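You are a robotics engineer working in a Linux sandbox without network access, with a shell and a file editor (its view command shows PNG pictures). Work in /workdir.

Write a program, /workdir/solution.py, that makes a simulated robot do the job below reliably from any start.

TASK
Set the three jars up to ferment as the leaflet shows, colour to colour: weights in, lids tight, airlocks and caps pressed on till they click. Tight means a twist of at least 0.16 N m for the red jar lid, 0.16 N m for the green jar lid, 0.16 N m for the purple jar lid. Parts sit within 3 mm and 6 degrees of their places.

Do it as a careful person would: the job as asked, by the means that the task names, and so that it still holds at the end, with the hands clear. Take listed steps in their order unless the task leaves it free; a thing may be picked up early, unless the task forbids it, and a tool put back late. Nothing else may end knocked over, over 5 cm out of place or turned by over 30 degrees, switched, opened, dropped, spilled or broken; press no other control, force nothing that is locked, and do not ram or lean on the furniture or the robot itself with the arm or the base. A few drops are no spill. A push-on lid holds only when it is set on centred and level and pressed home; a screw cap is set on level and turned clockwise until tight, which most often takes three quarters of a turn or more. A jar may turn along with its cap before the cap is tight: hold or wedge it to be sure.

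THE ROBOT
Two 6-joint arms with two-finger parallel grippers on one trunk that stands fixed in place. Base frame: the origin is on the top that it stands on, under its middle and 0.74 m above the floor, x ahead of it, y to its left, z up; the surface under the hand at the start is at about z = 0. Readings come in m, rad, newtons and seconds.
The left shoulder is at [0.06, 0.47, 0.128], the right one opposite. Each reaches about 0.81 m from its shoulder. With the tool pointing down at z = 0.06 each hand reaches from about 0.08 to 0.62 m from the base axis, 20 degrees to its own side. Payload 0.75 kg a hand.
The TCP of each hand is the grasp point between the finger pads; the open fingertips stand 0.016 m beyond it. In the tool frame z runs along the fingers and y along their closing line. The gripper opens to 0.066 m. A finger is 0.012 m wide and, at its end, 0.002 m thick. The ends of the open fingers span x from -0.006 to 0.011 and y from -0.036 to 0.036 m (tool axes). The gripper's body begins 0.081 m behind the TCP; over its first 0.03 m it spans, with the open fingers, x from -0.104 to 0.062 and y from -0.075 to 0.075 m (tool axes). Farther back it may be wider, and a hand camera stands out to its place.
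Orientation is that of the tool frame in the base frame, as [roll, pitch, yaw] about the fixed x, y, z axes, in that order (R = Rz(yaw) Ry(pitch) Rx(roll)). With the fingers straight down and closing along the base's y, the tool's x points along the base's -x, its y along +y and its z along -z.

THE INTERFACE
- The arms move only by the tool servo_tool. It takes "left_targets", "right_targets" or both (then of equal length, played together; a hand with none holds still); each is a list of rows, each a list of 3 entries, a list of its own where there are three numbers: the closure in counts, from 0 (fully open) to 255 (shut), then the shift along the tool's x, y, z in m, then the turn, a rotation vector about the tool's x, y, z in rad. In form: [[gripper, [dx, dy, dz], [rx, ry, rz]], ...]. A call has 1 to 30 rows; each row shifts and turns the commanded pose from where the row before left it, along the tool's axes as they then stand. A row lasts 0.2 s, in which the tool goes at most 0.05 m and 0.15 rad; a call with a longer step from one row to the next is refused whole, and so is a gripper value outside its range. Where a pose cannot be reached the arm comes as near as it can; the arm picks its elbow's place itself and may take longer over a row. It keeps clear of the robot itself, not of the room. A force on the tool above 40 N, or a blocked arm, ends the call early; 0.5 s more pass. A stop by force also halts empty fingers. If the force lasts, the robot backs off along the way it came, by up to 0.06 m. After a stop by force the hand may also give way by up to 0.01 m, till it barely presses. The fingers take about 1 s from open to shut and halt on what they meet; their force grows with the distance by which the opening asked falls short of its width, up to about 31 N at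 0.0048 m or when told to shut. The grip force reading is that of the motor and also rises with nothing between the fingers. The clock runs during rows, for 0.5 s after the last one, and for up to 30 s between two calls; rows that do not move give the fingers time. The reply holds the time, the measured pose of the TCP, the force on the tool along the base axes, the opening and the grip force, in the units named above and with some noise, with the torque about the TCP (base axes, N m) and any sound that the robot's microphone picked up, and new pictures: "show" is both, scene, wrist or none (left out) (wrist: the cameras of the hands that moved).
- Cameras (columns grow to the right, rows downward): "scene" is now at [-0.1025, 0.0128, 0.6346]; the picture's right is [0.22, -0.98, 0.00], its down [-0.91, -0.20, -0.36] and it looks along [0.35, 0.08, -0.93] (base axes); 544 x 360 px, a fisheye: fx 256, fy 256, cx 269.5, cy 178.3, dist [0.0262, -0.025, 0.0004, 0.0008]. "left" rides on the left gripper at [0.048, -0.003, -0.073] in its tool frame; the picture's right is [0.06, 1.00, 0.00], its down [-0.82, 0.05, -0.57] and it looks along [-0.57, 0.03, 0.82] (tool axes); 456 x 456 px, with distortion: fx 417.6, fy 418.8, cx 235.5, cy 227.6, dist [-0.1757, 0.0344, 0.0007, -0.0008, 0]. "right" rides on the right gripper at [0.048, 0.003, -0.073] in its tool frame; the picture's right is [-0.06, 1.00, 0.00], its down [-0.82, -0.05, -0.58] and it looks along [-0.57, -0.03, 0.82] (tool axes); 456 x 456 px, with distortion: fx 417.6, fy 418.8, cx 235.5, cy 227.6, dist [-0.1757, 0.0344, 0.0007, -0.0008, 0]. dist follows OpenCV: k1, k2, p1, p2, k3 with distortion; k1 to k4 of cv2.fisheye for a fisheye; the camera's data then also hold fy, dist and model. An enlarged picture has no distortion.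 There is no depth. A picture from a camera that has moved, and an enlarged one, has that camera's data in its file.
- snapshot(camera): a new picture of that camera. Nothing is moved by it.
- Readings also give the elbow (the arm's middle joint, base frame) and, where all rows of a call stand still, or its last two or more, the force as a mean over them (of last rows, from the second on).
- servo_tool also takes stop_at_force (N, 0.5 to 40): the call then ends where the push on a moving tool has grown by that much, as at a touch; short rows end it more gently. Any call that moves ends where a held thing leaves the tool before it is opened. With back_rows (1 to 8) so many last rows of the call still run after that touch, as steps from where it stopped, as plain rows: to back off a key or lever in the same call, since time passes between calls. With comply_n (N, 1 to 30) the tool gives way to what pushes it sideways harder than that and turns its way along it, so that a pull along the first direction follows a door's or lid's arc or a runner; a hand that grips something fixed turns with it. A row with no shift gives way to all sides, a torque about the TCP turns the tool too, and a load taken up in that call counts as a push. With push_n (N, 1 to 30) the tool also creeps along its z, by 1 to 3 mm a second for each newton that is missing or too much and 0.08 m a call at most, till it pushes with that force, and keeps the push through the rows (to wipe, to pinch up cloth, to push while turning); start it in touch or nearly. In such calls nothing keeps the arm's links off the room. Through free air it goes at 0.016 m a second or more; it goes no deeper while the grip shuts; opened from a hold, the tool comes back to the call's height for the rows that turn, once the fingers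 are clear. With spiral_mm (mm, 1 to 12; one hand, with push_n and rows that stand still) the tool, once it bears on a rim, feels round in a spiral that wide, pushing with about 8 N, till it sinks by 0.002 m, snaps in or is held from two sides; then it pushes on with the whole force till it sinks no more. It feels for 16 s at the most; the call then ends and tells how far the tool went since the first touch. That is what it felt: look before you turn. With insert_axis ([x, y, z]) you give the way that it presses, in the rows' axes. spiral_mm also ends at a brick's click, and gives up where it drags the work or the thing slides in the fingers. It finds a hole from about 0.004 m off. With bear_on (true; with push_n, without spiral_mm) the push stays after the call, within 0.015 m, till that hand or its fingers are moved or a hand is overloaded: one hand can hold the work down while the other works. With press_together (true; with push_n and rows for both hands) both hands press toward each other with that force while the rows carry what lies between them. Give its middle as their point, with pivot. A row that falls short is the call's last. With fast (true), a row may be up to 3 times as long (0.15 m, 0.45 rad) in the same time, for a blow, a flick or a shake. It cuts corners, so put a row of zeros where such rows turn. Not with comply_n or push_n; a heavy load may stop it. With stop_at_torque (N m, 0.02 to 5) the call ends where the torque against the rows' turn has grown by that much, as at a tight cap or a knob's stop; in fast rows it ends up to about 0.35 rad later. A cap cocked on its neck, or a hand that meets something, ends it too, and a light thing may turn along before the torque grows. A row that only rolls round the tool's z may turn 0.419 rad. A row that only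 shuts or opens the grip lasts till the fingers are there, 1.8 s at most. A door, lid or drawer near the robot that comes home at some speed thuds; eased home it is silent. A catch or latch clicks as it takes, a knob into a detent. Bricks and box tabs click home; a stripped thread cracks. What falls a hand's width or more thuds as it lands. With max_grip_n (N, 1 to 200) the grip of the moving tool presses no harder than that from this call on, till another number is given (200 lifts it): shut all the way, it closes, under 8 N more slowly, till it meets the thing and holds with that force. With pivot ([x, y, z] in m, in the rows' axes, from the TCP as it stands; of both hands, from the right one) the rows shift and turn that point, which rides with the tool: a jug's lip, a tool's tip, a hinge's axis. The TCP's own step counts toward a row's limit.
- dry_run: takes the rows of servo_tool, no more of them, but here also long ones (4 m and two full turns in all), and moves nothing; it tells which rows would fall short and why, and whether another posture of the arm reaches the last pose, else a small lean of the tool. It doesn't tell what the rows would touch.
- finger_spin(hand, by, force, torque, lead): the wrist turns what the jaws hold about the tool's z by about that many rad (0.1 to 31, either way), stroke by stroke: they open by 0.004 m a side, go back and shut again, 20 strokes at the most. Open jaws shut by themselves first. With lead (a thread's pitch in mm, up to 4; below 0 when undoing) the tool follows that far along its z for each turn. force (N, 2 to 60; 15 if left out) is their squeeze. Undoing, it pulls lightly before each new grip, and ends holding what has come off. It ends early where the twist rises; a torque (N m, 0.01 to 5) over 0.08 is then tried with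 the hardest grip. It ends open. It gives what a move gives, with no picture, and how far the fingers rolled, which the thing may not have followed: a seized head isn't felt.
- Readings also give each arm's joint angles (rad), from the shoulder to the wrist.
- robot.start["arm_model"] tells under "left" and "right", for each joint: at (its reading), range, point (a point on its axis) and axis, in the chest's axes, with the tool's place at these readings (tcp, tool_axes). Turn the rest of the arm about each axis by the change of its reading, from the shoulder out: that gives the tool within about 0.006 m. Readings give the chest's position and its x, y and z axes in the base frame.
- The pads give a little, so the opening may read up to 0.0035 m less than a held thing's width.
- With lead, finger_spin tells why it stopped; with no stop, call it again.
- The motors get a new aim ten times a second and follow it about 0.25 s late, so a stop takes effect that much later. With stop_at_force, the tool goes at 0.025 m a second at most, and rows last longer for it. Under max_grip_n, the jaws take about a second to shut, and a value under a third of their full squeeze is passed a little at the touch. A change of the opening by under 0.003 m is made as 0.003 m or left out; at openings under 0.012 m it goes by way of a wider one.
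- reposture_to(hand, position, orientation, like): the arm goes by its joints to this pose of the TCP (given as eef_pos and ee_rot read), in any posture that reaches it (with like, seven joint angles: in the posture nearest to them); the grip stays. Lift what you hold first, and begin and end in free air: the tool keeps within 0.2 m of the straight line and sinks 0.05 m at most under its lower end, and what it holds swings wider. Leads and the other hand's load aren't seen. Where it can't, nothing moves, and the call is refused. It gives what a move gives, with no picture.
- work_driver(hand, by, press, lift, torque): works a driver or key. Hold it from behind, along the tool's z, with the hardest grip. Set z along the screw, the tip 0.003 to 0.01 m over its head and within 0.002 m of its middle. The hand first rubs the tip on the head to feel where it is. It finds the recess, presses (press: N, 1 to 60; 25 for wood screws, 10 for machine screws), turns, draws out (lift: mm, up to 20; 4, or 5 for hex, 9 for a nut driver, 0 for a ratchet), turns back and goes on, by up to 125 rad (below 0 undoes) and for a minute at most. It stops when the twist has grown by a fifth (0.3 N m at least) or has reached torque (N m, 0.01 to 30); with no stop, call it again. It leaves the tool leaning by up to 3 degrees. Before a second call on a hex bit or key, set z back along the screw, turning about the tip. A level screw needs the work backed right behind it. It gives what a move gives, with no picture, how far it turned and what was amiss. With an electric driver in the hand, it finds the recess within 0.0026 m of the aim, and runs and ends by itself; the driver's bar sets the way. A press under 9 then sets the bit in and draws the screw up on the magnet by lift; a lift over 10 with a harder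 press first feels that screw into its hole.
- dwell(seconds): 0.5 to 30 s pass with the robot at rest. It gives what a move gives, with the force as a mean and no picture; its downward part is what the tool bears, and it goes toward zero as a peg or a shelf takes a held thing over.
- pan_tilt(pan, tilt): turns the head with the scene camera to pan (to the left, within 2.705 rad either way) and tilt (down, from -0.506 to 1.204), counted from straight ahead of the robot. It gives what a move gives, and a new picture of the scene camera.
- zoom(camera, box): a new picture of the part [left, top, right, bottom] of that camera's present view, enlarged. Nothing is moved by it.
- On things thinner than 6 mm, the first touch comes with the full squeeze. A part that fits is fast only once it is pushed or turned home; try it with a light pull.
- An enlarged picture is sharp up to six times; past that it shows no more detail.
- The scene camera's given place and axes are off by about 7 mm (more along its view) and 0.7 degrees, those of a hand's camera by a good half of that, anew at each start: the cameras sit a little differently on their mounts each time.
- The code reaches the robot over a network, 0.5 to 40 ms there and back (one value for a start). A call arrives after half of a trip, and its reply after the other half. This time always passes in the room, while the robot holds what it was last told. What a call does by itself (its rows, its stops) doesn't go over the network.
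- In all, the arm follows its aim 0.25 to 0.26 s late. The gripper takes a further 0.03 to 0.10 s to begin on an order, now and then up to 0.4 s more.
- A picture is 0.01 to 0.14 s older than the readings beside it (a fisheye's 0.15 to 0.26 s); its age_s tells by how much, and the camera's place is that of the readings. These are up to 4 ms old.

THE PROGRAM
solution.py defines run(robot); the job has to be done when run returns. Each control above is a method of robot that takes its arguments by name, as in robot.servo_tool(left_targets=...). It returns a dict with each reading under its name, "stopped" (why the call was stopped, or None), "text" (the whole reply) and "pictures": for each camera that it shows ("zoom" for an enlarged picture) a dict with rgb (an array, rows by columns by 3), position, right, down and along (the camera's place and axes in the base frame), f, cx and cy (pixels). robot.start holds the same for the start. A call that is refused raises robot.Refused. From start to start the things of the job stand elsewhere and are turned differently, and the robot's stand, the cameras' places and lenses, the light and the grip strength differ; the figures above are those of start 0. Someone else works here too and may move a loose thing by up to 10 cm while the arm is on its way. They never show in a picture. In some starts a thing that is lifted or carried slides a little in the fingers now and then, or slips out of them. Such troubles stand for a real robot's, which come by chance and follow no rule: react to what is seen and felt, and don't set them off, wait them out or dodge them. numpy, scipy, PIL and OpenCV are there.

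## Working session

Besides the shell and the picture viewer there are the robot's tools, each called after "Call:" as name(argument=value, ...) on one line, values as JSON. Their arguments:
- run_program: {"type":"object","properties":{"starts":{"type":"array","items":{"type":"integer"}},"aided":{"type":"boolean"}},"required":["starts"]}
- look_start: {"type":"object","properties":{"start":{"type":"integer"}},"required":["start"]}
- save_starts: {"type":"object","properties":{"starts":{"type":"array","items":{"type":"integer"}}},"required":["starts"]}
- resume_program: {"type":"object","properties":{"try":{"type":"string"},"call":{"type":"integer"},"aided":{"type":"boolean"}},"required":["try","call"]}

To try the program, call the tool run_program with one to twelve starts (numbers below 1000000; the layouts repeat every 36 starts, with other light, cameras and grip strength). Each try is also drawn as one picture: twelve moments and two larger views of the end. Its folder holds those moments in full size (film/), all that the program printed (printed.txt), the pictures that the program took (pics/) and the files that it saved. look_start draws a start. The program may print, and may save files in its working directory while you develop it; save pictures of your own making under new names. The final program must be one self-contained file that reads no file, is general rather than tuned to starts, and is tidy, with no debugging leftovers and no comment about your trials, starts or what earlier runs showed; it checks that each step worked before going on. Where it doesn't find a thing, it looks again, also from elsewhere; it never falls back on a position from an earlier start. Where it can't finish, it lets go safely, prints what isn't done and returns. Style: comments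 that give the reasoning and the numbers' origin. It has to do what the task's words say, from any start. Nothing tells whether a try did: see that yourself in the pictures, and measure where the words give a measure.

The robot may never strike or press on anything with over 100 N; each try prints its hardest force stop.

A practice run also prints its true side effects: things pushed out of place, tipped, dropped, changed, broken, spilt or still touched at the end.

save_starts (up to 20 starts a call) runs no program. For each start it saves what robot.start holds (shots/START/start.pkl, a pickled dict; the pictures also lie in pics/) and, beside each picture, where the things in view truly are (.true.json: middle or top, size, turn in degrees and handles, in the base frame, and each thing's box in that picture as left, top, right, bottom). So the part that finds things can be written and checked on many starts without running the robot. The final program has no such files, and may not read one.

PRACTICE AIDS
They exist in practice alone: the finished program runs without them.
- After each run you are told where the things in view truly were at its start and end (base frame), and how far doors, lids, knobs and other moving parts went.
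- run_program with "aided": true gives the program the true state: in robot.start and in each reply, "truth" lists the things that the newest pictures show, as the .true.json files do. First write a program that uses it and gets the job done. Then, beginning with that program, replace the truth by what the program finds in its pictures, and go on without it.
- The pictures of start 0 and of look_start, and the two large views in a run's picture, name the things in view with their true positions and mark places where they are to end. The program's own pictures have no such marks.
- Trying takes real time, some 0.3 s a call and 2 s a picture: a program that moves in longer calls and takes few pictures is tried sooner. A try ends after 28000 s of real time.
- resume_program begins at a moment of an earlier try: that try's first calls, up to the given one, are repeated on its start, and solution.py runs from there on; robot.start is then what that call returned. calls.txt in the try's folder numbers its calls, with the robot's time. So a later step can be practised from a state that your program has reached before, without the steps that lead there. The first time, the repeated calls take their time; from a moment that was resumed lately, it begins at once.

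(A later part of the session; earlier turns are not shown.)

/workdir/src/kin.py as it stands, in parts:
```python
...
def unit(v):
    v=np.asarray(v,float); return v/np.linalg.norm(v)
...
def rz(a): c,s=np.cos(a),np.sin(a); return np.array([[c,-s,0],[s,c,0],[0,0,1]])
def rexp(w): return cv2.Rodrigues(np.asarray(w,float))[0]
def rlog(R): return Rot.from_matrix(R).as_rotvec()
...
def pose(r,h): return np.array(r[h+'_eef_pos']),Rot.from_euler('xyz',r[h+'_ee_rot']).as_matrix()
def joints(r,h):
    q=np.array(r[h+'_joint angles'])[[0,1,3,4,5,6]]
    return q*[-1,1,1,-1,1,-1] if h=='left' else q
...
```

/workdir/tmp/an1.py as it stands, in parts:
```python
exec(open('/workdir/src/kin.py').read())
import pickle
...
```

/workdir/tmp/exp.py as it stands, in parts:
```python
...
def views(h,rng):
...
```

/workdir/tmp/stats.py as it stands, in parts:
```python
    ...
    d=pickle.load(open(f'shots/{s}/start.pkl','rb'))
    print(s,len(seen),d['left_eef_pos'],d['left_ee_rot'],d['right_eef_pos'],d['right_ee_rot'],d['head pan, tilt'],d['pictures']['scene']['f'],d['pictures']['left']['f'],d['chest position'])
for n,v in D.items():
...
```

View /workdir/tmp/g.png

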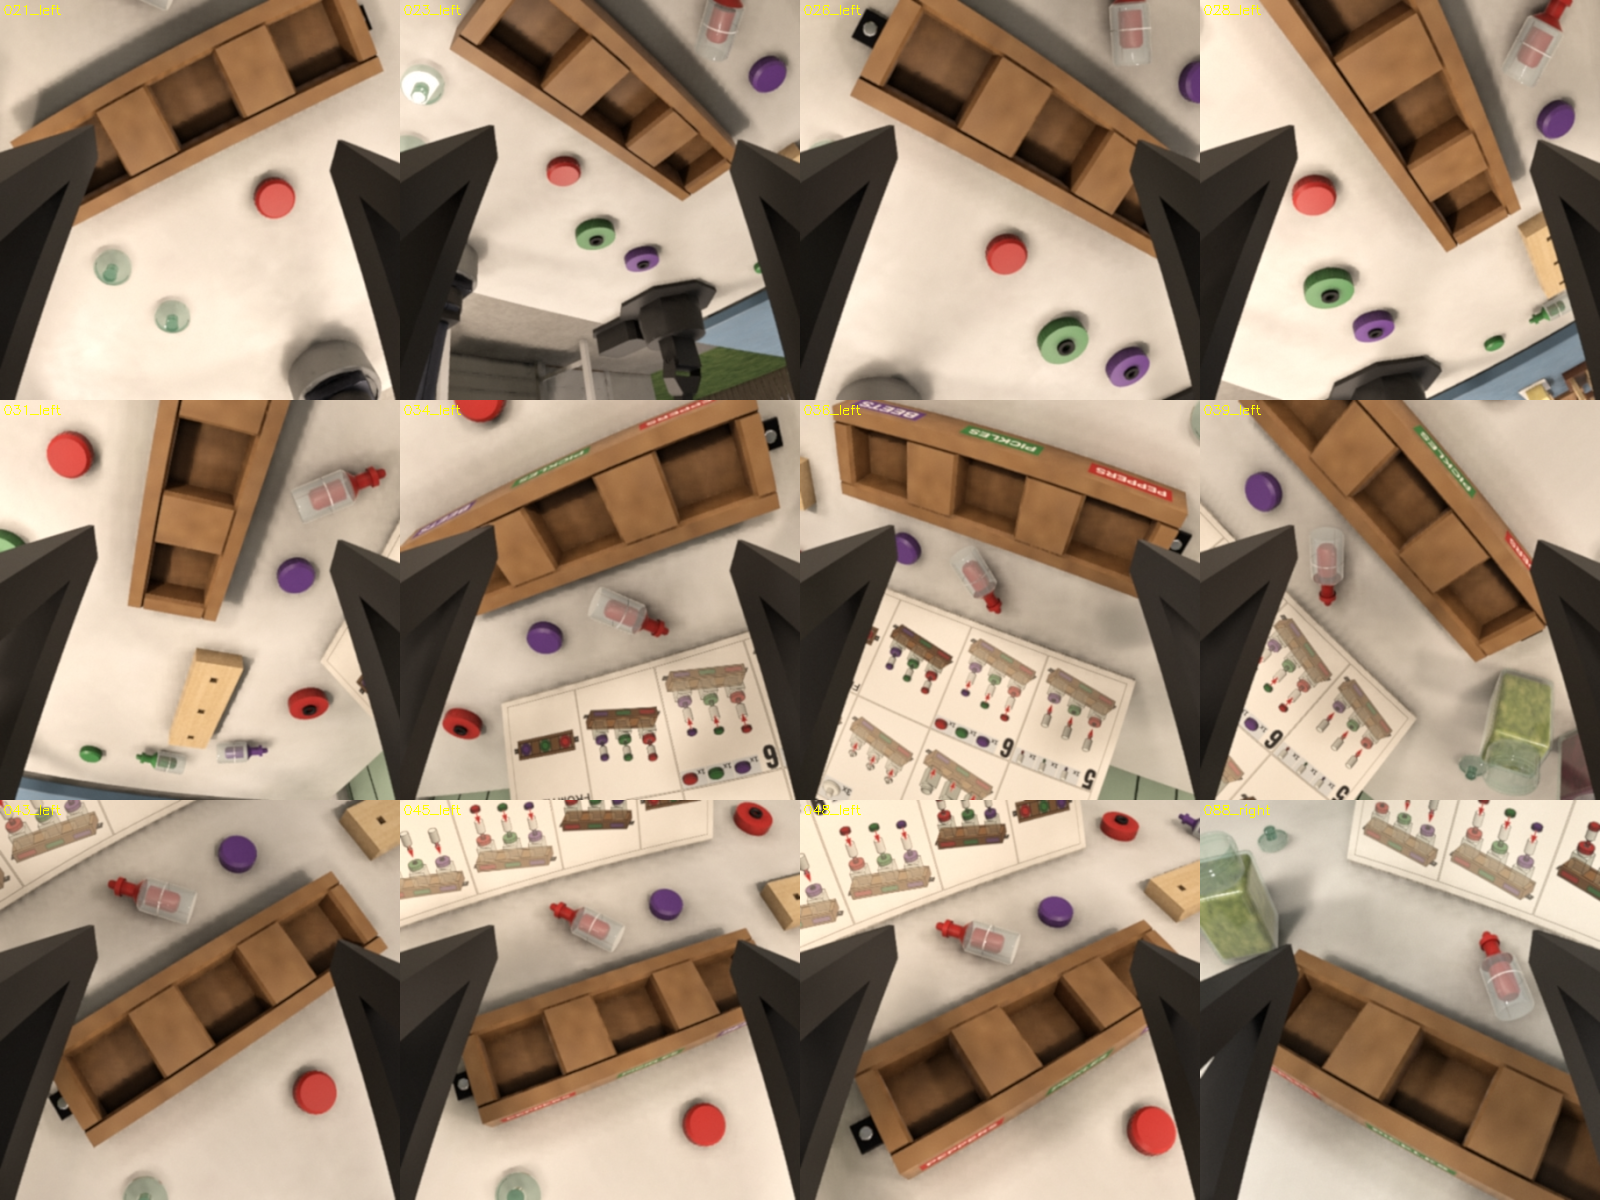

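```bash
cd /workdir; cat > src/cam.py <<'E'
class View:
    def __init__(self, pic):
        self.pos = np.array(pic['position'], float)
        u, _, vt = np.linalg.svd(np.array([pic['right'], pic['down'], pic['along']], float).T)
        self.R = u @ vt
        self.f = np.array([pic['f'], pic.get('fy', pic['f'])], float)
        self.c = np.array([pic['cx'], pic['cy']], float)
        self.model = pic.get('model')
        self.k = pic.get('dist')
        self.rgb = np.asarray(pic['rgb'], np.float32)
        self.h, self.w = self.rgb.shape[:2]
    def lens(self, d):
        z = np.maximum(d[..., 2], 1e-4)
        x, y = d[..., 0] / z, d[..., 1] / z
        r2, k = x * x + y * y, self.k
        if self.model == 'radial':
            m = np.minimum(r2, 1.5)
            s = 1 + m * (k[0] + m * (k[1] + m * k[4]))
            x, y = x * s + 2 * k[2] * x * y + k[3] * (m + 2 * x * x), y * s + k[2] * (m + 2 * y * y) + 2 * k[3] * x * y
        elif self.model == 'fisheye':
            r = np.sqrt(r2) + 1e-12
            t = np.arctan(r)
            s = t * (1 + k[0] * t ** 2 + k[1] * t ** 4 + k[2] * t ** 6 + k[3] * t ** 8) / r
            x, y = x * s, y * s
        return np.stack([x, y], -1) * self.f + self.c
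    def project(self, P):
        return self.lens((np.asarray(P, float) - self.pos) @ self.R)
    def rays(self, uv):
        uv = np.asarray(uv, float)
        xy = (uv - self.c) / self.f
        d = np.concatenate([xy, np.ones_like(xy[..., :1])], -1)
        for _ in range(25 if self.model else 0):
            d[..., :2] += (uv - self.lens(d)) / self.f
        return d @ self.R.T
    def on_plane(self, uv, z):
        d = self.rays(uv)
        return self.pos + d * ((z - self.pos[2]) / d[..., 2:])
    def inside(self, uv, m=2):
        return (uv[..., 0] > m) & (uv[..., 1] > m) & (uv[..., 0] < self.w - 1 - m) & (uv[..., 1] < self.h - 1 - m)
def sample(img, uv):
    sh = uv.shape[:-1]
    m = uv.reshape(sh[0], -1, 2).astype(np.float32)
    return cv2.remap(img, m[..., 0], m[..., 1], cv2.INTER_LINEAR, borderMode=cv2.BORDER_REPLICATE).reshape(sh + img.shape[2:])
def lathe(profile, eye, n=48):
    pr = np.array(profile, float)
    seg = np.diff(pr, axis=0); L = np.linalg.norm(seg, axis=1)
    nrm = np.stack([seg[:, 1], -seg[:, 0]], 1) / L[:, None]
    th = np.arange(n) * 2 * np.pi / n
    e = np.stack([np.cos(th), np.sin(th), 0 * th], 1); t = np.stack([-e[:, 1], e[:, 0], 0 * th], 1); ez = np.array([0, 0, 1.])
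    face = nrm[:, :1] * (e @ eye - pr[:-1, :1]) + nrm[:, 1:] * (eye[2] - pr[:-1, 1:]) > 0
    P, T, N, S, I = [], [], [], [], []
    for i in range(1, len(pr) - 1):
        convex = seg[i - 1, 0] * seg[i, 1] - seg[i - 1, 1] * seg[i, 0] > 0
        m = (face[i - 1] | face[i]) if convex else (face[i - 1] & face[i])
        nn = nrm[i - 1] + nrm[i]
        P.append((e * pr[i, 0] + ez * pr[i, 1])[m]); T.append(t[m]); N.append((e * nn[0] + ez * nn[1])[m]); S.append((face[i - 1] != face[i])[m]); I.append(np.full(m.sum(), i))
    rho, phi = np.hypot(eye[0], eye[1]), np.arctan2(eye[1], eye[0])
    for i in range(len(seg)):
        if abs(nrm[i, 0]) < 0.1: continue
        c = (pr[i, 0] - nrm[i, 1] * (eye[2] - pr[i, 1]) / nrm[i, 0]) / max(rho, 1e-9)
        if abs(c) >= 1: continue
        k = max(1, int(L[i] / 0.003)); s = pr[i] + seg[i] * ((np.arange(k) + 0.5) / k)[:, None]
        for a in (phi + np.arccos(c), phi - np.arccos(c)):
            u = np.array([np.cos(a), np.sin(a), 0])
            P.append(s[:, :1] * u + s[:, 1:] * ez); T.append(np.tile(unit(seg[i, 0] * u + seg[i, 1] * ez), (k, 1)))
            N.append(np.tile(nrm[i, 0] * u + nrm[i, 1] * ez, (k, 1))); S.append(np.ones(k, bool)); I.append(np.full(k, i + 0.5))
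    return [np.concatenate(a) for a in (P, T, N, S, I)]
E
cat > tmp/common.py <<'E'
import pickle,json,glob,sys
exec(open('/workdir/src/kin.py').read()); exec(open('/workdir/src/cam.py').read())
from scipy.optimize import least_squares
np.set_printoptions(precision=4,suppress=True,linewidth=200)
def things(s):
    seen={}
    for c in ['scene','left','right']:
        for t in json.load(open(f'/workdir/shots/{s%36}/pics/000_{c}.true.json'))['things']:
            seen[(t['name'],tuple(t['centre']))]=t
    return list(seen.values())
def balance(rgb):
    px=rgb[::4,::4].reshape(-1,3); mx=px.max(1); sat=(mx-px.min(1))/(mx+1)
    m=(sat<0.25)&(mx>np.percentile(mx,50))
    return rgb/np.median(px[m],0)
def hue(img,c):
    r,g,b=img[...,0],img[...,1],img[...,2]; mx=img.max(-1)+0.08
    return {'red':np.minimum(r-g,r-b)-np.maximum(g-b,0),'green':np.minimum(g-r,g-b),'purple':np.minimum(b-g,2*(r-g)),'wood':np.minimum(r-g,g-b)*2}[c]/mx
def edge_search(v,P,T,N,rng,chan=None):
    uv=v.project(P); t=v.project(P+T*1e-4)-uv; t/=np.linalg.norm(t,axis=1)[:,None]+1e-12
    n=np.stack([t[:,1],-t[:,0]],1)
    if N is not None: n*=np.sign(((v.project(P+N*1e-4)-uv)*n).sum(1))[:,None]
    s=np.arange(-rng-1.5,rng+1.51,0.5)
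    G=uv[:,None,None]+n[:,None,None]*s[None,:,None,None]+t[:,None,None]*np.array([-1,0,1])[None,None,:,None]
    if chan is None:
        pr=sample(v.rgb,G).mean(2); g=np.linalg.norm(pr[:,4:]-pr[:,:-4],axis=-1)
    else:
        pr=sample(chan,G).mean(2); g=pr[:,:-4]-pr[:,4:]
    s=s[2:-2]; k=g[:,1:-1].argmax(1)+1; i=np.arange(len(k)); a,b,c=g[i,k-1],g[i,k],g[i,k+1]
    ok=(b>=a)&(b>=c)&v.inside(uv,3)
    d=s[k]+0.25*(a-c)/np.minimum(a-2*b+c,-1e-9)*ok
    return uv+n*d[:,None],n,b*ok
def show(v,sets,name,scale=2,crop=None):
    im=cv2.resize(np.clip(v.rgb,0,255).astype(np.uint8)[...,::-1],None,fx=scale,fy=scale,interpolation=cv2.INTER_CUBIC)
    for uv,col in sets:
        for p in uv:
            if np.all(np.abs(p)<5000): cv2.circle(im,tuple(np.round(((p+0.5)*scale-0.5)*4).astype(int)),4,col,-1,cv2.LINE_AA,2)
    if crop is not None: im=im[max(0,int(crop[1]*scale)):int(crop[3]*scale),max(0,int(crop[0]*scale)):int(crop[2]*scale)]
    if name: cv2.imwrite(name,im)
    return im
def scene_cal(log,s,verbose=False):
    V=[View(e['r']['pictures']['zoom']) for e in log if e['tag']=='zoom']
    p0,R0=V[0].pos.copy(),V[0].R.copy(); TH=things(s)
    prof={'lid':[(0,0),(0.0275,0),(0.0275,0.0175),(0,0.0175)],'cap':[(0,0),(0.019,0),(0.019,0.012),(0.017,0.014),(0,0.014)]}
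    x=np.zeros(6)
    def setp(x):
        for v in V: v.pos,v.R=p0+x[:3],rexp(x[3:])@R0
    CH={(i,c):hue(balance(v.rgb),c) for i,v in enumerate(V) for c in ('red','green','purple')}
    for rng in (25,12,6,3,2,2):
        D=[]
        for i,v in enumerate(V):
            for t in TH:
                k=t['name'].split()[-1]
                if k not in prof: continue
                c=np.array(t['centre'])*[1,1,0]; P,T,N,S,I=lathe(prof[k],v.pos-c)
                m,n,w=edge_search(v,P[S]+c,T[S],N[S],rng,CH[i,t['name'].split()[0]])
                ok=w>0.08
                if ok.any(): D.append((v,P[S][ok]+c,m[ok],n[ok]))
        def res(x):
            setp(x); return np.concatenate([((v.project(P)-m)*n).sum(1) for v,P,m,n in D]+[x[:3]/0.01,x[3:]/0.02])
        x=least_squares(res,x,loss='cauchy',f_scale=max(rng/4,1),x_scale=0.001).x; r=res(x)
    if verbose: print('scene err',x[:3]*1000,np.degrees(x[3:]),'rms',np.median(np.abs(r)),len(r))
    return V,x
E
cat > tmp/an2.py <<'E'
exec(open('/workdir/tmp/common.py').read())
for s in (0,5):
    log=pickle.load(open(f'runs/010_start{s}/log.pkl','rb'))
    V,x=scene_cal(log,s,True)
    if s==0:
        # rectify to z planes
        ims=[]
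        for z in (0.0,0.04):
            X,Y=np.meshgrid(np.arange(0.42,0.28,-0.00025),np.arange(0.22,-0.16,-0.00025),indexing='ij')
            P=np.stack([X,Y,0*X+z],-1); im=np.zeros(X.shape+(3,),np.float32)
            for v in V[:3]:
                uv=v.project(P); m=v.inside(uv); im[m]=sample(v.rgb,uv)[m]
            im=np.ascontiguousarray(im[...,::-1].astype(np.uint8))
            for i in range(0,im.shape[0],40): cv2.line(im,(0,i),(12,i),(0,0,255)); cv2.putText(im,'%d'%(420-i//4),(14,i+4),0,0.35,(0,0,255))
            for j in range(0,im.shape[1],40): cv2.line(im,(j,0),(j,10),(0,0,255)); cv2.putText(im,'%d'%(220-j//4),(j-10,22),0,0.35,(0,0,255))
            ims.append(im)
        cv2.imwrite('tmp/g.png',np.vstack(ims)); print(V[0].pos)
E
python3 tmp/an2.py
```

```text
scene err [ 2.1967 -7.0163  1.1922] [-0.8033  0.415   0.8685] rms 0.5051021494572118 523
[-0.091  -0.0071  0.6421]
scene err [  1.4177  -5.496  -12.1214] [-0.166   0.7723  0.3191] rms 0.566915049780776 587
```

View /workdir/tmp/g.png

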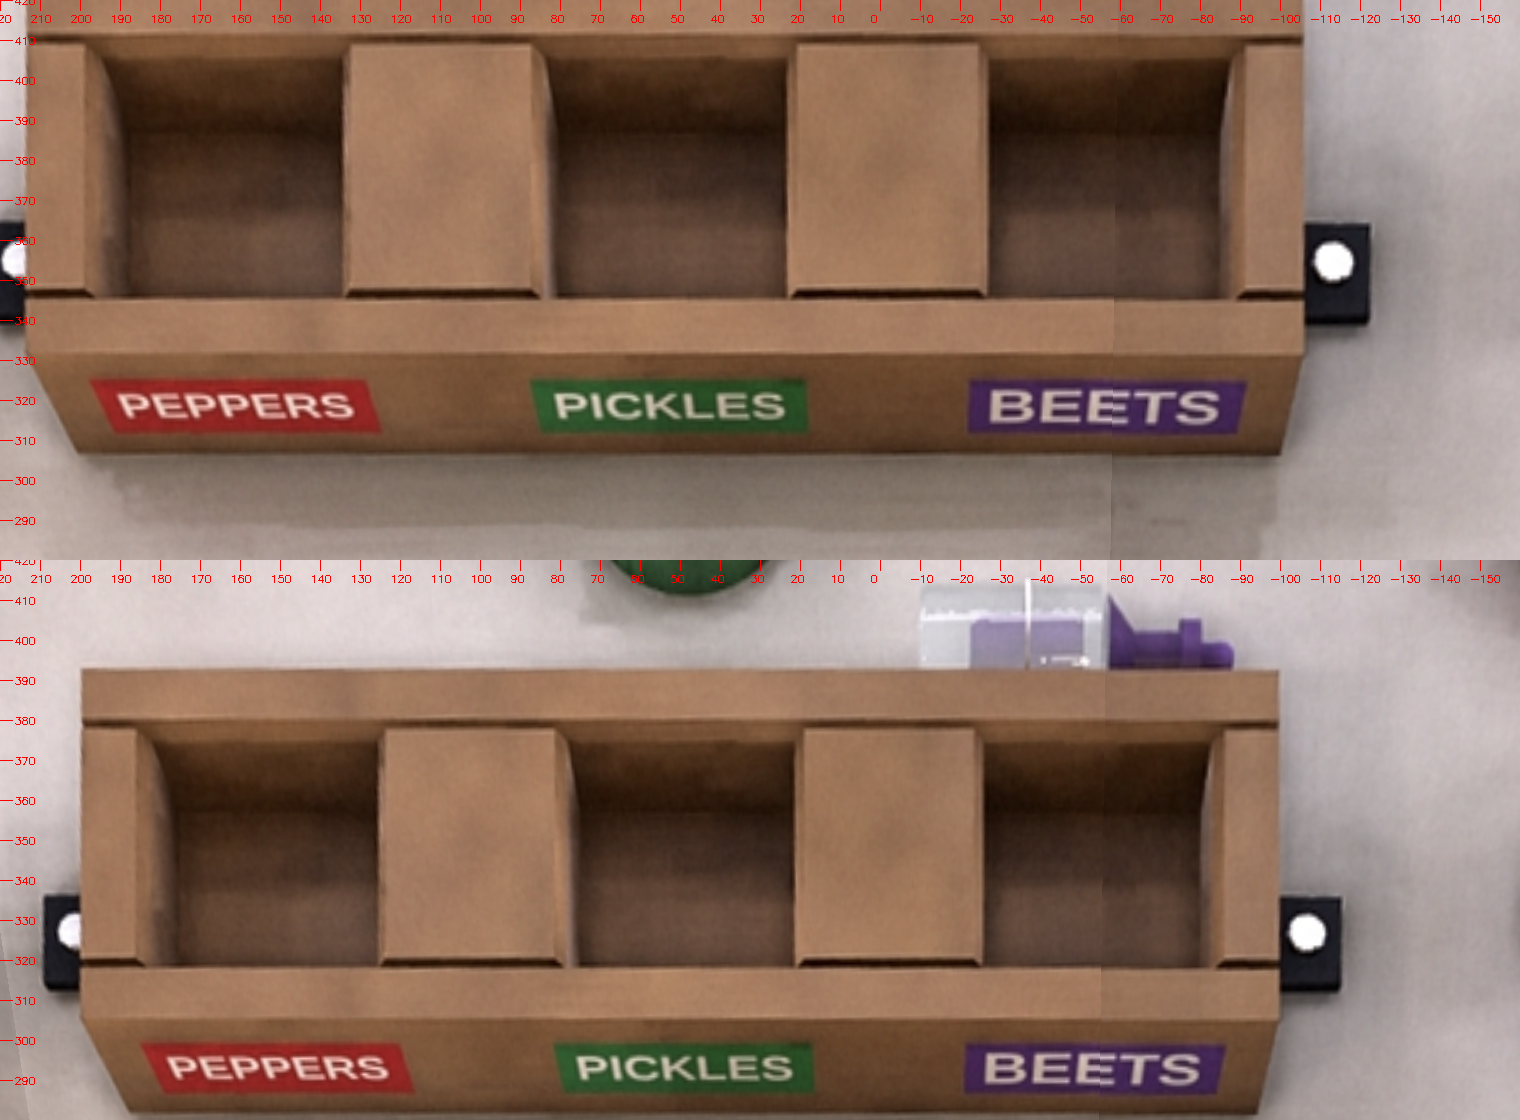

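```bash
cd /workdir; cat >> tmp/common.py <<'E'
def box_edges(hx,hy,H,eye,step=0.005,z0=0):
    P,T,N,S=[],[],[],[]
    lo,hi=np.array([-hx,-hy,z0]),np.array([hx,hy,H])
    for a in range(3):
        b,c=(a+1)%3,(a+2)%3
        for sb in (0,1):
            for sc in (0,1):
                fb=eye[b]>hi[b] if sb else eye[b]<lo[b]; fc=eye[c]>hi[c] if sc else eye[c]<lo[c]
                if not(fb or fc): continue
                k=int((hi[a]-lo[a])/step); p=np.zeros((k,3)); p[:,a]=lo[a]+(np.arange(k)+.5)/k*(hi[a]-lo[a]); p[:,b]=(lo,hi)[sb][b]; p[:,c]=(lo,hi)[sc][c]
                n=np.zeros(3); n[b]=2*sb-1; n[c]=2*sc-1
                P.append(p);T.append(np.tile(np.eye(3)[a],(k,1)));N.append(np.tile(n,(k,1)));S.append(np.full(k,fb!=fc))
    return [np.concatenate(a) for a in (P,T,N,S)]
E
cat > tmp/an3.py <<'E'
exec(open('/workdir/tmp/common.py').read())
DIM=np.array([0.0435,0.15,0.039])
def rackpts(v,c,Rk):
    P,T,N,S=box_edges(*DIM,Rk.T@(v.pos-c)); return P,T,N,S
def fit_scene(V,x):
    CH=[hue(balance(v.rgb),'wood') for v in V]
    for rng in (30,12,6,3,2,2):
        D=[];c=np.r_[x[:2],0];Rk=rz(x[2])
        for v,ch in zip(V,CH):
            P,T,N,S=rackpts(v,c,Rk); m,n,w=edge_search(v,P[S]@Rk.T+c,T[S]@Rk.T,N[S]@Rk.T,rng,ch if rng>2 else None); ok=w>0.05
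            if ok.any(): D.append((v,P[S][ok],m[ok],n[ok]))
        res=lambda x:np.concatenate([((v.project(P@rz(x[2]).T+np.r_[x[:2],0])-m)*n).sum(1) for v,P,m,n in D])
        x=least_squares(res,x,loss='cauchy',f_scale=max(rng/4,.5),x_scale=0.001).x
    print('rack',x,np.median(np.abs(res(x)))); return x
OUT=[]
for s in (0,5):
    log=pickle.load(open(f'runs/010_start{s}/log.pkl','rb'))
    V,x=scene_cal(log,s)
    k=fit_scene(V,np.array([0.35,0.05,0.]))
    c=np.r_[k[:2],0];Rk=rz(k[2]); ims=[]; ALL=[]
    for e in log:
        if e['tag']!='view': continue
        h=e['h']; v=View(e['r']['pictures'][h]); p0,R0=v.pos.copy(),v.R.copy(); B=balance(v.rgb); ch=hue(B,'wood')
        dark=cv2.dilate(((B.max(-1)<0.36)&(ch<0.22)).astype(np.uint8),np.ones((7,7))).astype(np.float32)
        # coarse
        P,T,N,S=rackpts(v,c,Rk); uv=v.project(P[S]@Rk.T+c); ui=v.project((P[S]-N[S]*0.003)@Rk.T+c); uo=v.project((P[S]+N[S]*0.003)@Rk.T+c)
        cb=cv2.GaussianBlur(np.clip(ch,0,0.3),(0,0),2); sh=np.stack(np.meshgrid(np.arange(-60,61,3),np.arange(-60,61,3)),-1).reshape(-1,1,2)
        sc=((sample(cb,ui+sh)-sample(cb,uo+sh))*v.inside(uv+sh)*(1-sample(dark,uo+sh))).sum(1); b=sh[sc.argmax(),0]
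        x=np.r_[0,0,0,b[1]/417,-b[0]/417,0]
        def setp(x): v.pos,v.R=p0+R0@x[:3],R0@rexp(x[3:])
        for rng in (20,12,8,5,3,2,2):
            setp(x); P,T,N,S=rackpts(v,c,Rk)
            if rng>3: P,T,N=P[S],T[S],N[S]
            m,n,w=edge_search(v,P@Rk.T+c,T@Rk.T,N@Rk.T,rng,ch if rng>3 else None); ok=(w>(0.05 if rng>3 else 8))&(sample(dark,m[:,None])[:,0]<.1)
            Pw=P[ok]@Rk.T+c;m,n=m[ok],n[ok]
            def res(x): setp(x); return np.r_[((v.project(Pw)-m)*n).sum(1),x[:3]/0.03,x[3:]/0.15]
            o=least_squares(res,x,loss='cauchy',f_scale=max(rng/4,.5),x_scale=0.001); x=o.x
        r=res(x); ims.append(show(v,[(v.project(Pw),(0,255,0))],None,0.8))
        ALL.append((v,P[ok],m,n,x,p0,R0,e))
    # dims by bundle
    def resall(z):
        o=[]
        for i,(v,P,m,n,x,p0,R0,e) in enumerate(ALL):
            y=z[2+6*i:8+6*i]; v.pos,v.R=p0+R0@y[:3],R0@rexp(y[3:]); o.append(((v.project((P*[z[0]/DIM[0],1,z[1]/DIM[2]])@Rk.T+c)-m)*n).sum(1)); o.append(y/[.03,.03,.03,.15,.15,.15])
        return np.concatenate(o)
    z=least_squares(resall,np.r_[DIM[0],DIM[2],np.concatenate([a[4] for a in ALL])],loss='cauchy',f_scale=.5,x_scale=0.001,max_nfev=12).x
    r=resall(z); print('dims',z[:2],np.median(np.abs(r)))
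    for v,P,m,n,x,p0,R0,e in ALL:
        h=e['h']; p,R=pose(e['r'],h); dR=v.R@R0.T; tcp=v.pos+dR@(p-p0); q=joints(e['r'],h); Z=rz(q[0]).T
        OUT.append(dict(s=s,h=h,q=q,p=p,R=R,p0=p0,R0=R0,pos=v.pos,Rc=v.R,P=P@Rk.T+c,m=m,n=n,cp=e['cp'],cR=e['cR']))
        with np.printoptions(formatter={'float':lambda x:'%6.1f'%x}):
            if s==0 or h=='left': print(h[0],np.degrees(q).round().astype(int),'dp',Z@(tcp-p)*1000,'dR arm',Z@np.degrees(rlog(dR)),'tool',R.T@np.degrees(rlog(dR)),len(m))
    if s==0: cv2.imwrite('tmp/g.png',np.vstack([np.hstack(ims[i:i+8:2]) for i in range(0,24,8)]))
pickle.dump(OUT,open('tmp/views.pkl','wb'))
E
time python3 tmp/an3.py
```

```text
rack [ 0.35    0.0503 -0.0007] 0.26757933020997493
dims [0.0438 0.0381] 0.12883029312012273
l [-50  38  34   0 108 151] dp [ -14.0  -28.3   15.1] dR arm [   5.8   -8.1   -1.5] tool [   1.0    9.9    1.5] 149
l [-61  30  45   8  92 151] dp [   1.9   -0.5    1.3] dR arm [  -1.1   -1.7   -1.4] tool [  -2.1    1.0    0.9] 92
l [-48  30  56 -11  83 147] dp [  -0.3   16.1   21.3] dR arm [  -0.9   -2.1   -0.8] tool [  -2.0    1.0    1.0] 112
l [-37  21  61 -16  92 101] dp [  -3.5   22.5   23.4] dR arm [  -0.8   -1.7   -1.0] tool [  -1.5   -0.6    1.3] 123
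l [-49   2  94   5  69  96] dp [   1.4    3.6   -0.8] dR arm [  -2.7   -0.5   -0.8] tool [  -0.9   -2.8    0.0] 111
l [-59  14  76  14  80  90] dp [  -0.3   -2.8   -0.6] dR arm [  -1.3   -1.3   -1.3] tool [  -1.6   -1.4    0.7] 102
l [-50  40  27   0 113  82] dp [  -6.7    4.3    9.7] dR arm [  -0.9   -1.8   -1.6] tool [  -1.7   -1.2    1.5] 109
l [-54  10  87   3  68  68] dp [  -1.0   -4.4    0.3] dR arm [  -1.0   -1.6   -0.8] tool [  -1.1   -1.7    0.5] 98
l [-53  -1  93   3  73  42] dp [   0.3    1.7    2.0] dR arm [  -2.8   -0.5   -1.0] tool [   1.8   -2.4    0.1] 154
l [-57  39  29   0 111  25] dp [  -2.3   -7.0   -0.7] dR arm [  -1.3   -1.7   -1.4] tool [   0.5   -2.1    1.4] 74
l [-52   3  89  -9  74 -24] dp [ -17.4   -7.4   17.0] dR arm [  -1.0   -2.1   -0.7] tool [   1.9   -1.3    0.7] 96
l [-59  23  60   0  97 -30] dp [   1.2   -9.1   -0.6] dR arm [  -1.6   -1.8   -1.2] tool [   2.3   -0.8    1.2] 126
l [-56   5  84  -9  78 -43] dp [ -17.7  -10.5   23.0] dR arm [  -1.3   -1.8   -0.8] tool [   2.2   -0.1    0.8] 109
l [-64   4  89   3  70 -71] dp [ -41.7   37.5   19.6] dR arm [ -10.8   -5.5   -6.3] tool [   9.5    9.5    2.6] 130
l [-61  36  38   1 105 -86] dp [  -2.3   10.7   -9.7] dR arm [  -2.8    0.8   -0.5] tool [  -0.6    2.8    0.5] 114
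l [ -66   17   72    5   76 -107] dp [   8.4   -7.0    3.1] dR arm [  -1.4   -1.2   -0.9] tool [   0.7    1.8    0.4] 119
l [-62  10  92  24  44 143] dp [   1.8   -2.3    3.1] dR arm [  -0.4   -1.4   -1.0] tool [  -1.4    1.1    0.1] 95
l [-64   3  96  30  43 137] dp [   0.8   -0.8    3.3] dR arm [  -0.7   -1.1   -1.1] tool [  -1.6    0.6   -0.0] 103
l [-72  -2 106  53  37 113] dp [  -1.7   -4.0   -0.6] dR arm [  -0.1   -1.3   -1.3] tool [  -1.5    1.0    0.0] 91
l [-75  -2 107  61  50  98] dp [  34.2   -5.3    3.1] dR arm [  -2.6    0.3   -1.3] tool [  -1.8   -2.2   -0.5] 135
l [-76   6 107  74  45  83] dp [ -13.1  -10.1   13.8] dR arm [  -0.3    0.0   -1.0] tool [  -1.0   -0.3    0.3] 101
l [-71  -5 126  95  36  68] dp [ -11.6  -18.8    4.2] dR arm [   1.9   -3.7   -2.6] tool [  -2.7    4.1    0.2] 88
r [  53   30   46    6   88 -158] dp [  -1.3   -4.3    1.2] dR arm [  -2.6    1.0    1.6] tool [  -2.4   -0.3   -2.2] 90
r [  59   34   43    1   85 -152] dp [   0.4   -3.5    2.0] dR arm [  -2.6    1.2    1.6] tool [  -2.4   -0.2   -2.2] 91
r [  55   24   66    1   75 -148] dp [  -0.4   -4.5    2.2] dR arm [  -2.5    1.4    2.2] tool [  -2.3   -0.3   -2.7] 83
r [ 63  31  41  -9  93 -95] dp [  -1.9   -3.0    3.2] dR arm [  -1.9    1.3    1.3] tool [  -1.2    1.4   -2.0] 110
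r [ 58  23  56 -10  89 -90] dp [  -2.3   -7.4    2.2] dR arm [  -0.9    1.5    1.5] tool [  -1.2    0.5   -1.9] 93
r [ 50  25  56  10  85 -80] dp [  -5.2   -0.2   -1.7] dR arm [  -2.5   -0.0    2.0] tool [  -0.0    2.0   -2.5] 150
r [ 58  43  27   0 109 -39] dp [  -2.8   -0.9    2.6] dR arm [  -1.4    0.6    1.4] tool [   0.7    1.3   -1.4] 116
r [ 69  23  62 -11  83   0] dp [ -17.3  -15.1    4.1] dR arm [   0.9   -1.2    3.5] tool [  -1.6   -1.8   -3.0] 119
r [60 18 77  4 70  9] dp [ -19.9    8.7   21.0] dR arm [  -3.8    1.5    1.3] tool [   3.6    1.0   -2.1] 108
r [ 59  37  37   0 105  11] dp [  -5.1   -0.6    1.4] dR arm [  -1.8   -0.4    1.8] tool [   1.6   -0.8   -1.8] 97
r [71 17 71 -9 79 57] dp [  -1.2   -0.9    3.9] dR arm [  -2.2    0.5    2.0] tool [   1.0   -1.4   -2.5] 172
r [ 62  38  35  -1 107  75] dp [   4.2   14.5   25.0] dR arm [  -2.1    0.7    1.4] tool [   1.2   -1.9   -1.4] 87
r [63 27 58  4 80 98] dp [   0.2   -1.2    2.7] dR arm [  -2.8    0.5    1.9] tool [   0.3   -2.3   -2.5] 94
r [ 64  26  64  -2  74 115] dp [  49.3   -4.6   -1.1] dR arm [  -0.9   13.7   -3.2] tool [  11.8   -7.3    2.4] 75
r [ 70  32  45  -9  89 117] dp [  99.1  -18.8  -14.3] dR arm [   1.0   20.3   -6.7] tool [  18.5  -10.2    3.3] 78
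r [ 69  32  44  -8  89 137] dp [   7.3   14.8   25.9] dR arm [  -3.0    0.6    1.5] tool [  -1.6   -2.0   -2.3] 91
r [  70   16   89  -48   38 -117] dp [   1.2    1.8    5.7] dR arm [  -3.2    1.6    1.3] tool [  -1.1    0.5   -3.6] 105
r [  76   14   87  -52   48 -111] dp [   6.8  -18.8   14.5] dR arm [   2.7    2.9    1.2] tool [   1.0   -3.9   -0.8] 160
r [  76   23   70  -50   63 -108] dp [   1.5   -8.0    9.6] dR arm [  -0.2    2.3    0.8] tool [  -0.5   -1.1   -2.1] 159
r [  75   21   80  -51   55 -106] dp [   2.6   -4.3    9.6] dR arm [  -0.8    2.2    1.2] tool [  -0.5   -0.7   -2.5] 158
r [ 78  20  84 -59  56 -97] dp [   1.2   -4.2   10.6] dR arm [  -0.7    1.9    1.2] tool [  -0.1   -0.4   -2.3] 95
r [ 76  14 103 -82  42 -78] dp [   4.6  -22.4   22.0] dR arm [   6.2    3.2    1.5] tool [   2.3   -6.6    1.1] 134
rack [ 0.3502  0.0389 -0.0003] 0.4321123729385176
dims [0.0438 0.0375] 0.10346412148635414
l [-50  38  34   0 109 151] dp [ -29.1   22.8    1.5] dR arm [  -0.1   -2.0    1.4] tool [  -1.0    1.7   -1.4] 96
l [-62  30  45   8  91 151] dp [ -49.0   38.2   53.9] dR arm [  -0.9   -2.0    1.2] tool [  -1.5    1.3   -1.6] 103
l [-48  30  55 -11  84 146] dp [ -31.9   41.9   20.1] dR arm [  -0.6   -1.4    1.7] tool [  -1.2    1.2   -1.5] 131
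l [-38  21  61 -16  92 102] dp [ -30.7   56.4   21.4] dR arm [  -0.7   -1.2    1.8] tool [  -1.7   -0.2   -1.4] 132
l [-49   2  93   5  69  96] dp [ -29.0   23.8    3.1] dR arm [  -1.3   -1.6    1.1] tool [  -1.7   -0.7   -1.5] 91
l [-60  15  76  14  80  91] dp [ -28.6    7.7    7.8] dR arm [   1.7   -1.1    0.3] tool [  -1.0    1.8   -0.3] 66
l [-50  40  27   0 113  82] dp [ -25.3   20.9    5.2] dR arm [  -0.2   -1.0    0.9] tool [  -0.9   -0.4   -0.9] 91
l [-54  10  86   3  69  68] dp [ -32.9   18.2    0.5] dR arm [  -1.5   -2.6    1.1] tool [  -1.9   -1.9   -1.6] 93
l [-53  -1  92   3  73  42] dp [ -26.3   24.3   -0.2] dR arm [  -3.1   -1.6    1.0] tool [   0.9   -2.9   -1.9] 174
l [-57  41  25   0 113  25] dp [ -32.5   15.7    0.3] dR arm [  -1.2   -2.8    1.5] tool [  -0.1   -3.0   -1.5] 72
l [-52   3  89  -9  74 -24] dp [ -15.5   67.4   18.6] dR arm [ -11.7    5.9    1.9] tool [   7.4    9.5   -5.4] 168
l [-59  23  60   0  97 -30] dp [ -12.7   45.9   11.6] dR arm [ -10.0    2.6    1.5] tool [   7.4    7.3   -1.5] 154
l [-56   4  84  -9  78 -43] dp [ -50.3   61.7    8.1] dR arm [  -8.8   -3.1   -1.0] tool [   8.5    3.9   -0.7] 164
l [-64   4  88   3  70 -71] dp [ -90.5   68.2    9.5] dR arm [ -10.3   -8.3   -5.0] tool [  11.7    7.8    1.2] 138
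l [-61  37  37   0 106 -86] dp [ -51.1    3.5    9.0] dR arm [   1.1   -8.1   -0.8] tool [   8.0   -1.7    0.8] 85
l [ -66   17   72    5   76 -107] dp [-118.0  -15.7  -74.3] dR arm [  19.2  -23.1  -10.7] tool [  27.6   -8.4   13.4] 107
l [-62  10  92  23  44 144] dp [ -33.0   12.7    5.4] dR arm [  -1.4   -2.4    0.3] tool [  -1.5    1.6   -1.7] 80
l [-64   4  96  30  43 137] dp [ -34.3   15.3    6.1] dR arm [  -2.5   -2.1    0.0] tool [  -2.3    0.7   -2.3] 96
l [-72  -2 106  54  38 113] dp [ -23.9   22.0   13.6] dR arm [  -6.9    0.8   -0.3] tool [  -3.1   -4.6   -4.1] 152
l [-75  -2 106  60  51  99] dp [  53.6   10.1   14.8] dR arm [  -8.9    2.2    0.1] tool [  -2.0   -8.4   -3.2] 119
l [-76   7 107  74  45  82] dp [  -1.3   -8.3    0.8] dR arm [  -2.4   -1.5   -1.1] tool [  -2.3   -0.9   -1.9] 124
l [-71  -6 125  95  36  69] dp [ -11.1  -17.6    0.8] dR arm [  -1.8   -5.2   -3.7] tool [  -5.1    2.9   -3.0] 92
real	0m45.314s
user	0m50.818s
sys	0m0.974s
```

```bash
cd /workdir; cat > tmp/an4.py <<'E'
exec(open('/workdir/tmp/common.py').read())
ims=[]
for s in (0,5):
    log=pickle.load(open(f'runs/010_start{s}/log.pkl','rb'))
    E=[e for e in log if e['tag']=='view']
    for e in (E[0],E[2],E[13],E[35]):
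        v=View(e['r']['pictures'][e['h']]); B=balance(v.rgb); ch=hue(B,'wood')
        ims.append(np.vstack([cv2.resize(v.rgb[...,::-1].astype(np.uint8),(200,200)),cv2.resize(cv2.cvtColor(np.clip(ch*500+60,0,255).astype(np.uint8),cv2.COLOR_GRAY2BGR),(200,200))]))
a=np.hstack(ims)
log=pickle.load(open(f'runs/010_start5/log.pkl','rb'))
Z=[cv2.resize(e['r']['pictures']['zoom']['rgb'][...,::-1],(400,400)) for e in log if e['tag']=='zoom'][:4]
cv2.imwrite('tmp/g.png',np.vstack([a,np.hstack(Z)]))
E
python3 tmp/an4.py
```

```text
(no output)
```

View /workdir/tmp/g.png

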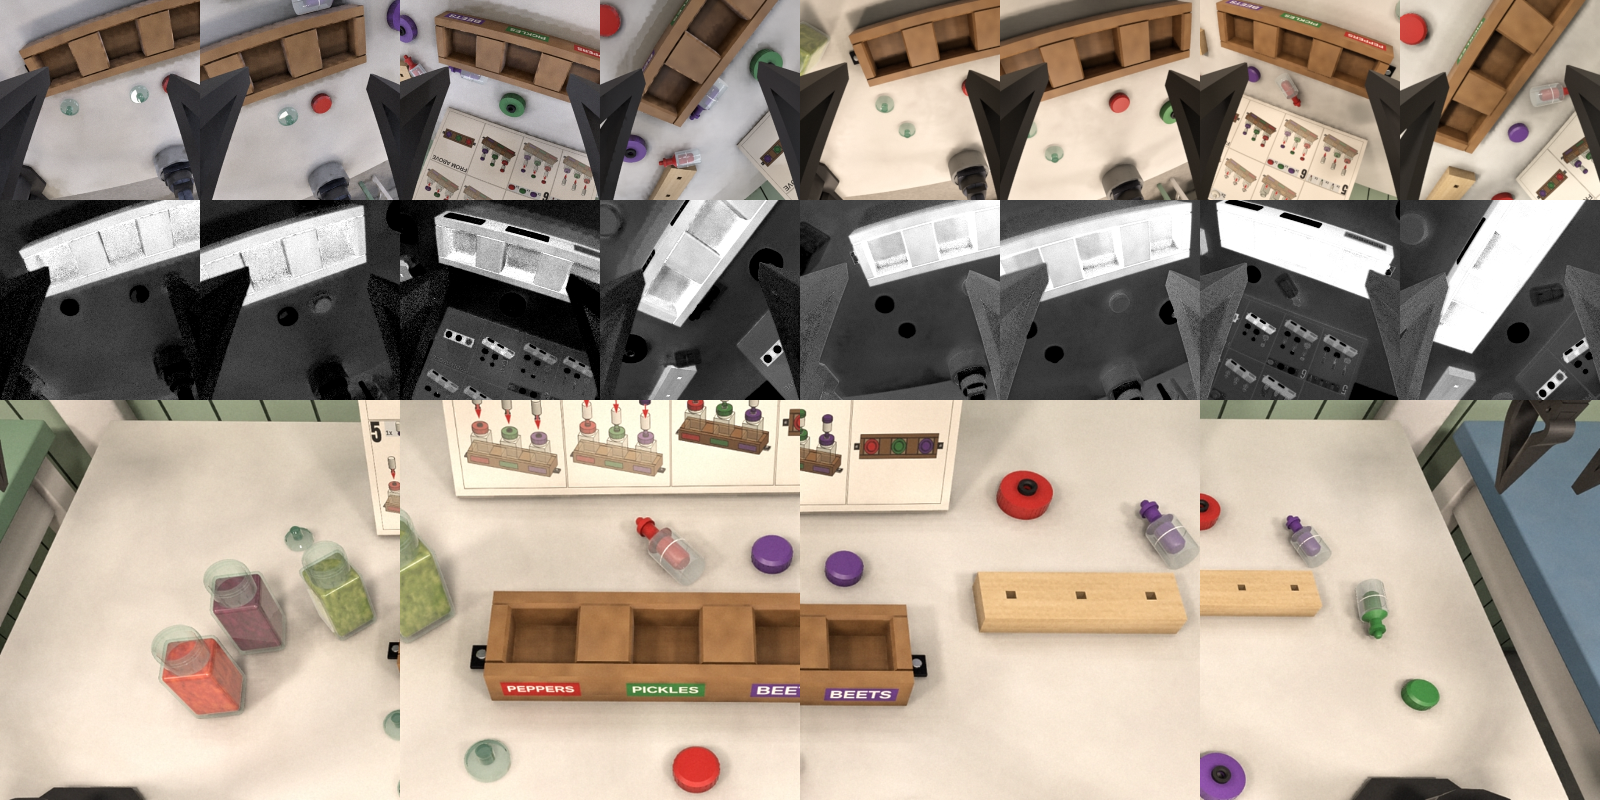

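```bash
cd /workdir; cat > tmp/an5.py <<'E'
exec(open('/workdir/tmp/common.py').read())
log=pickle.load(open(f'runs/010_start5/log.pkl','rb'))
ims=[]
for e in [e for e in log if e['tag']=='finger'][4:]:
    v=View(e['r']['pictures'][e['h']]); print(e['r'][e['h']+'_width'])
    im=(255*(v.rgb/255)**0.55).astype(np.uint8)[...,::-1].copy()
    p,R=pose(e['r'],e['h']); w=e['r'][e['h']+'_width']
    for s in (1,-1):
        for x in (0.006,-0.006):
            cv2.circle(im,tuple(np.round(v.project(p+R@[x,s*w/2,0.016])).astype(int)),2,(0,0,255),-1)
    cv2.circle(im,tuple(np.round(v.project(p)).astype(int)),2,(0,255,0),-1)
    ims.append(im[100:])
cv2.imwrite('tmp/g.png',cv2.resize(np.vstack([np.hstack(ims[:2]),np.hstack(ims[2:])]),None,fx=1.5,fy=1.5))
print(R.T@(v.pos-p),(R.T@v.R).T)
E
python3 tmp/an5.py
```

```text
0.0
0.022
0.044
0.066
[ 0.047   0.0027 -0.0737] [[-0.0579  0.9983  0.0015]
 [-0.8171 -0.0465 -0.5746]
 [-0.5735 -0.0345  0.8184]]
```

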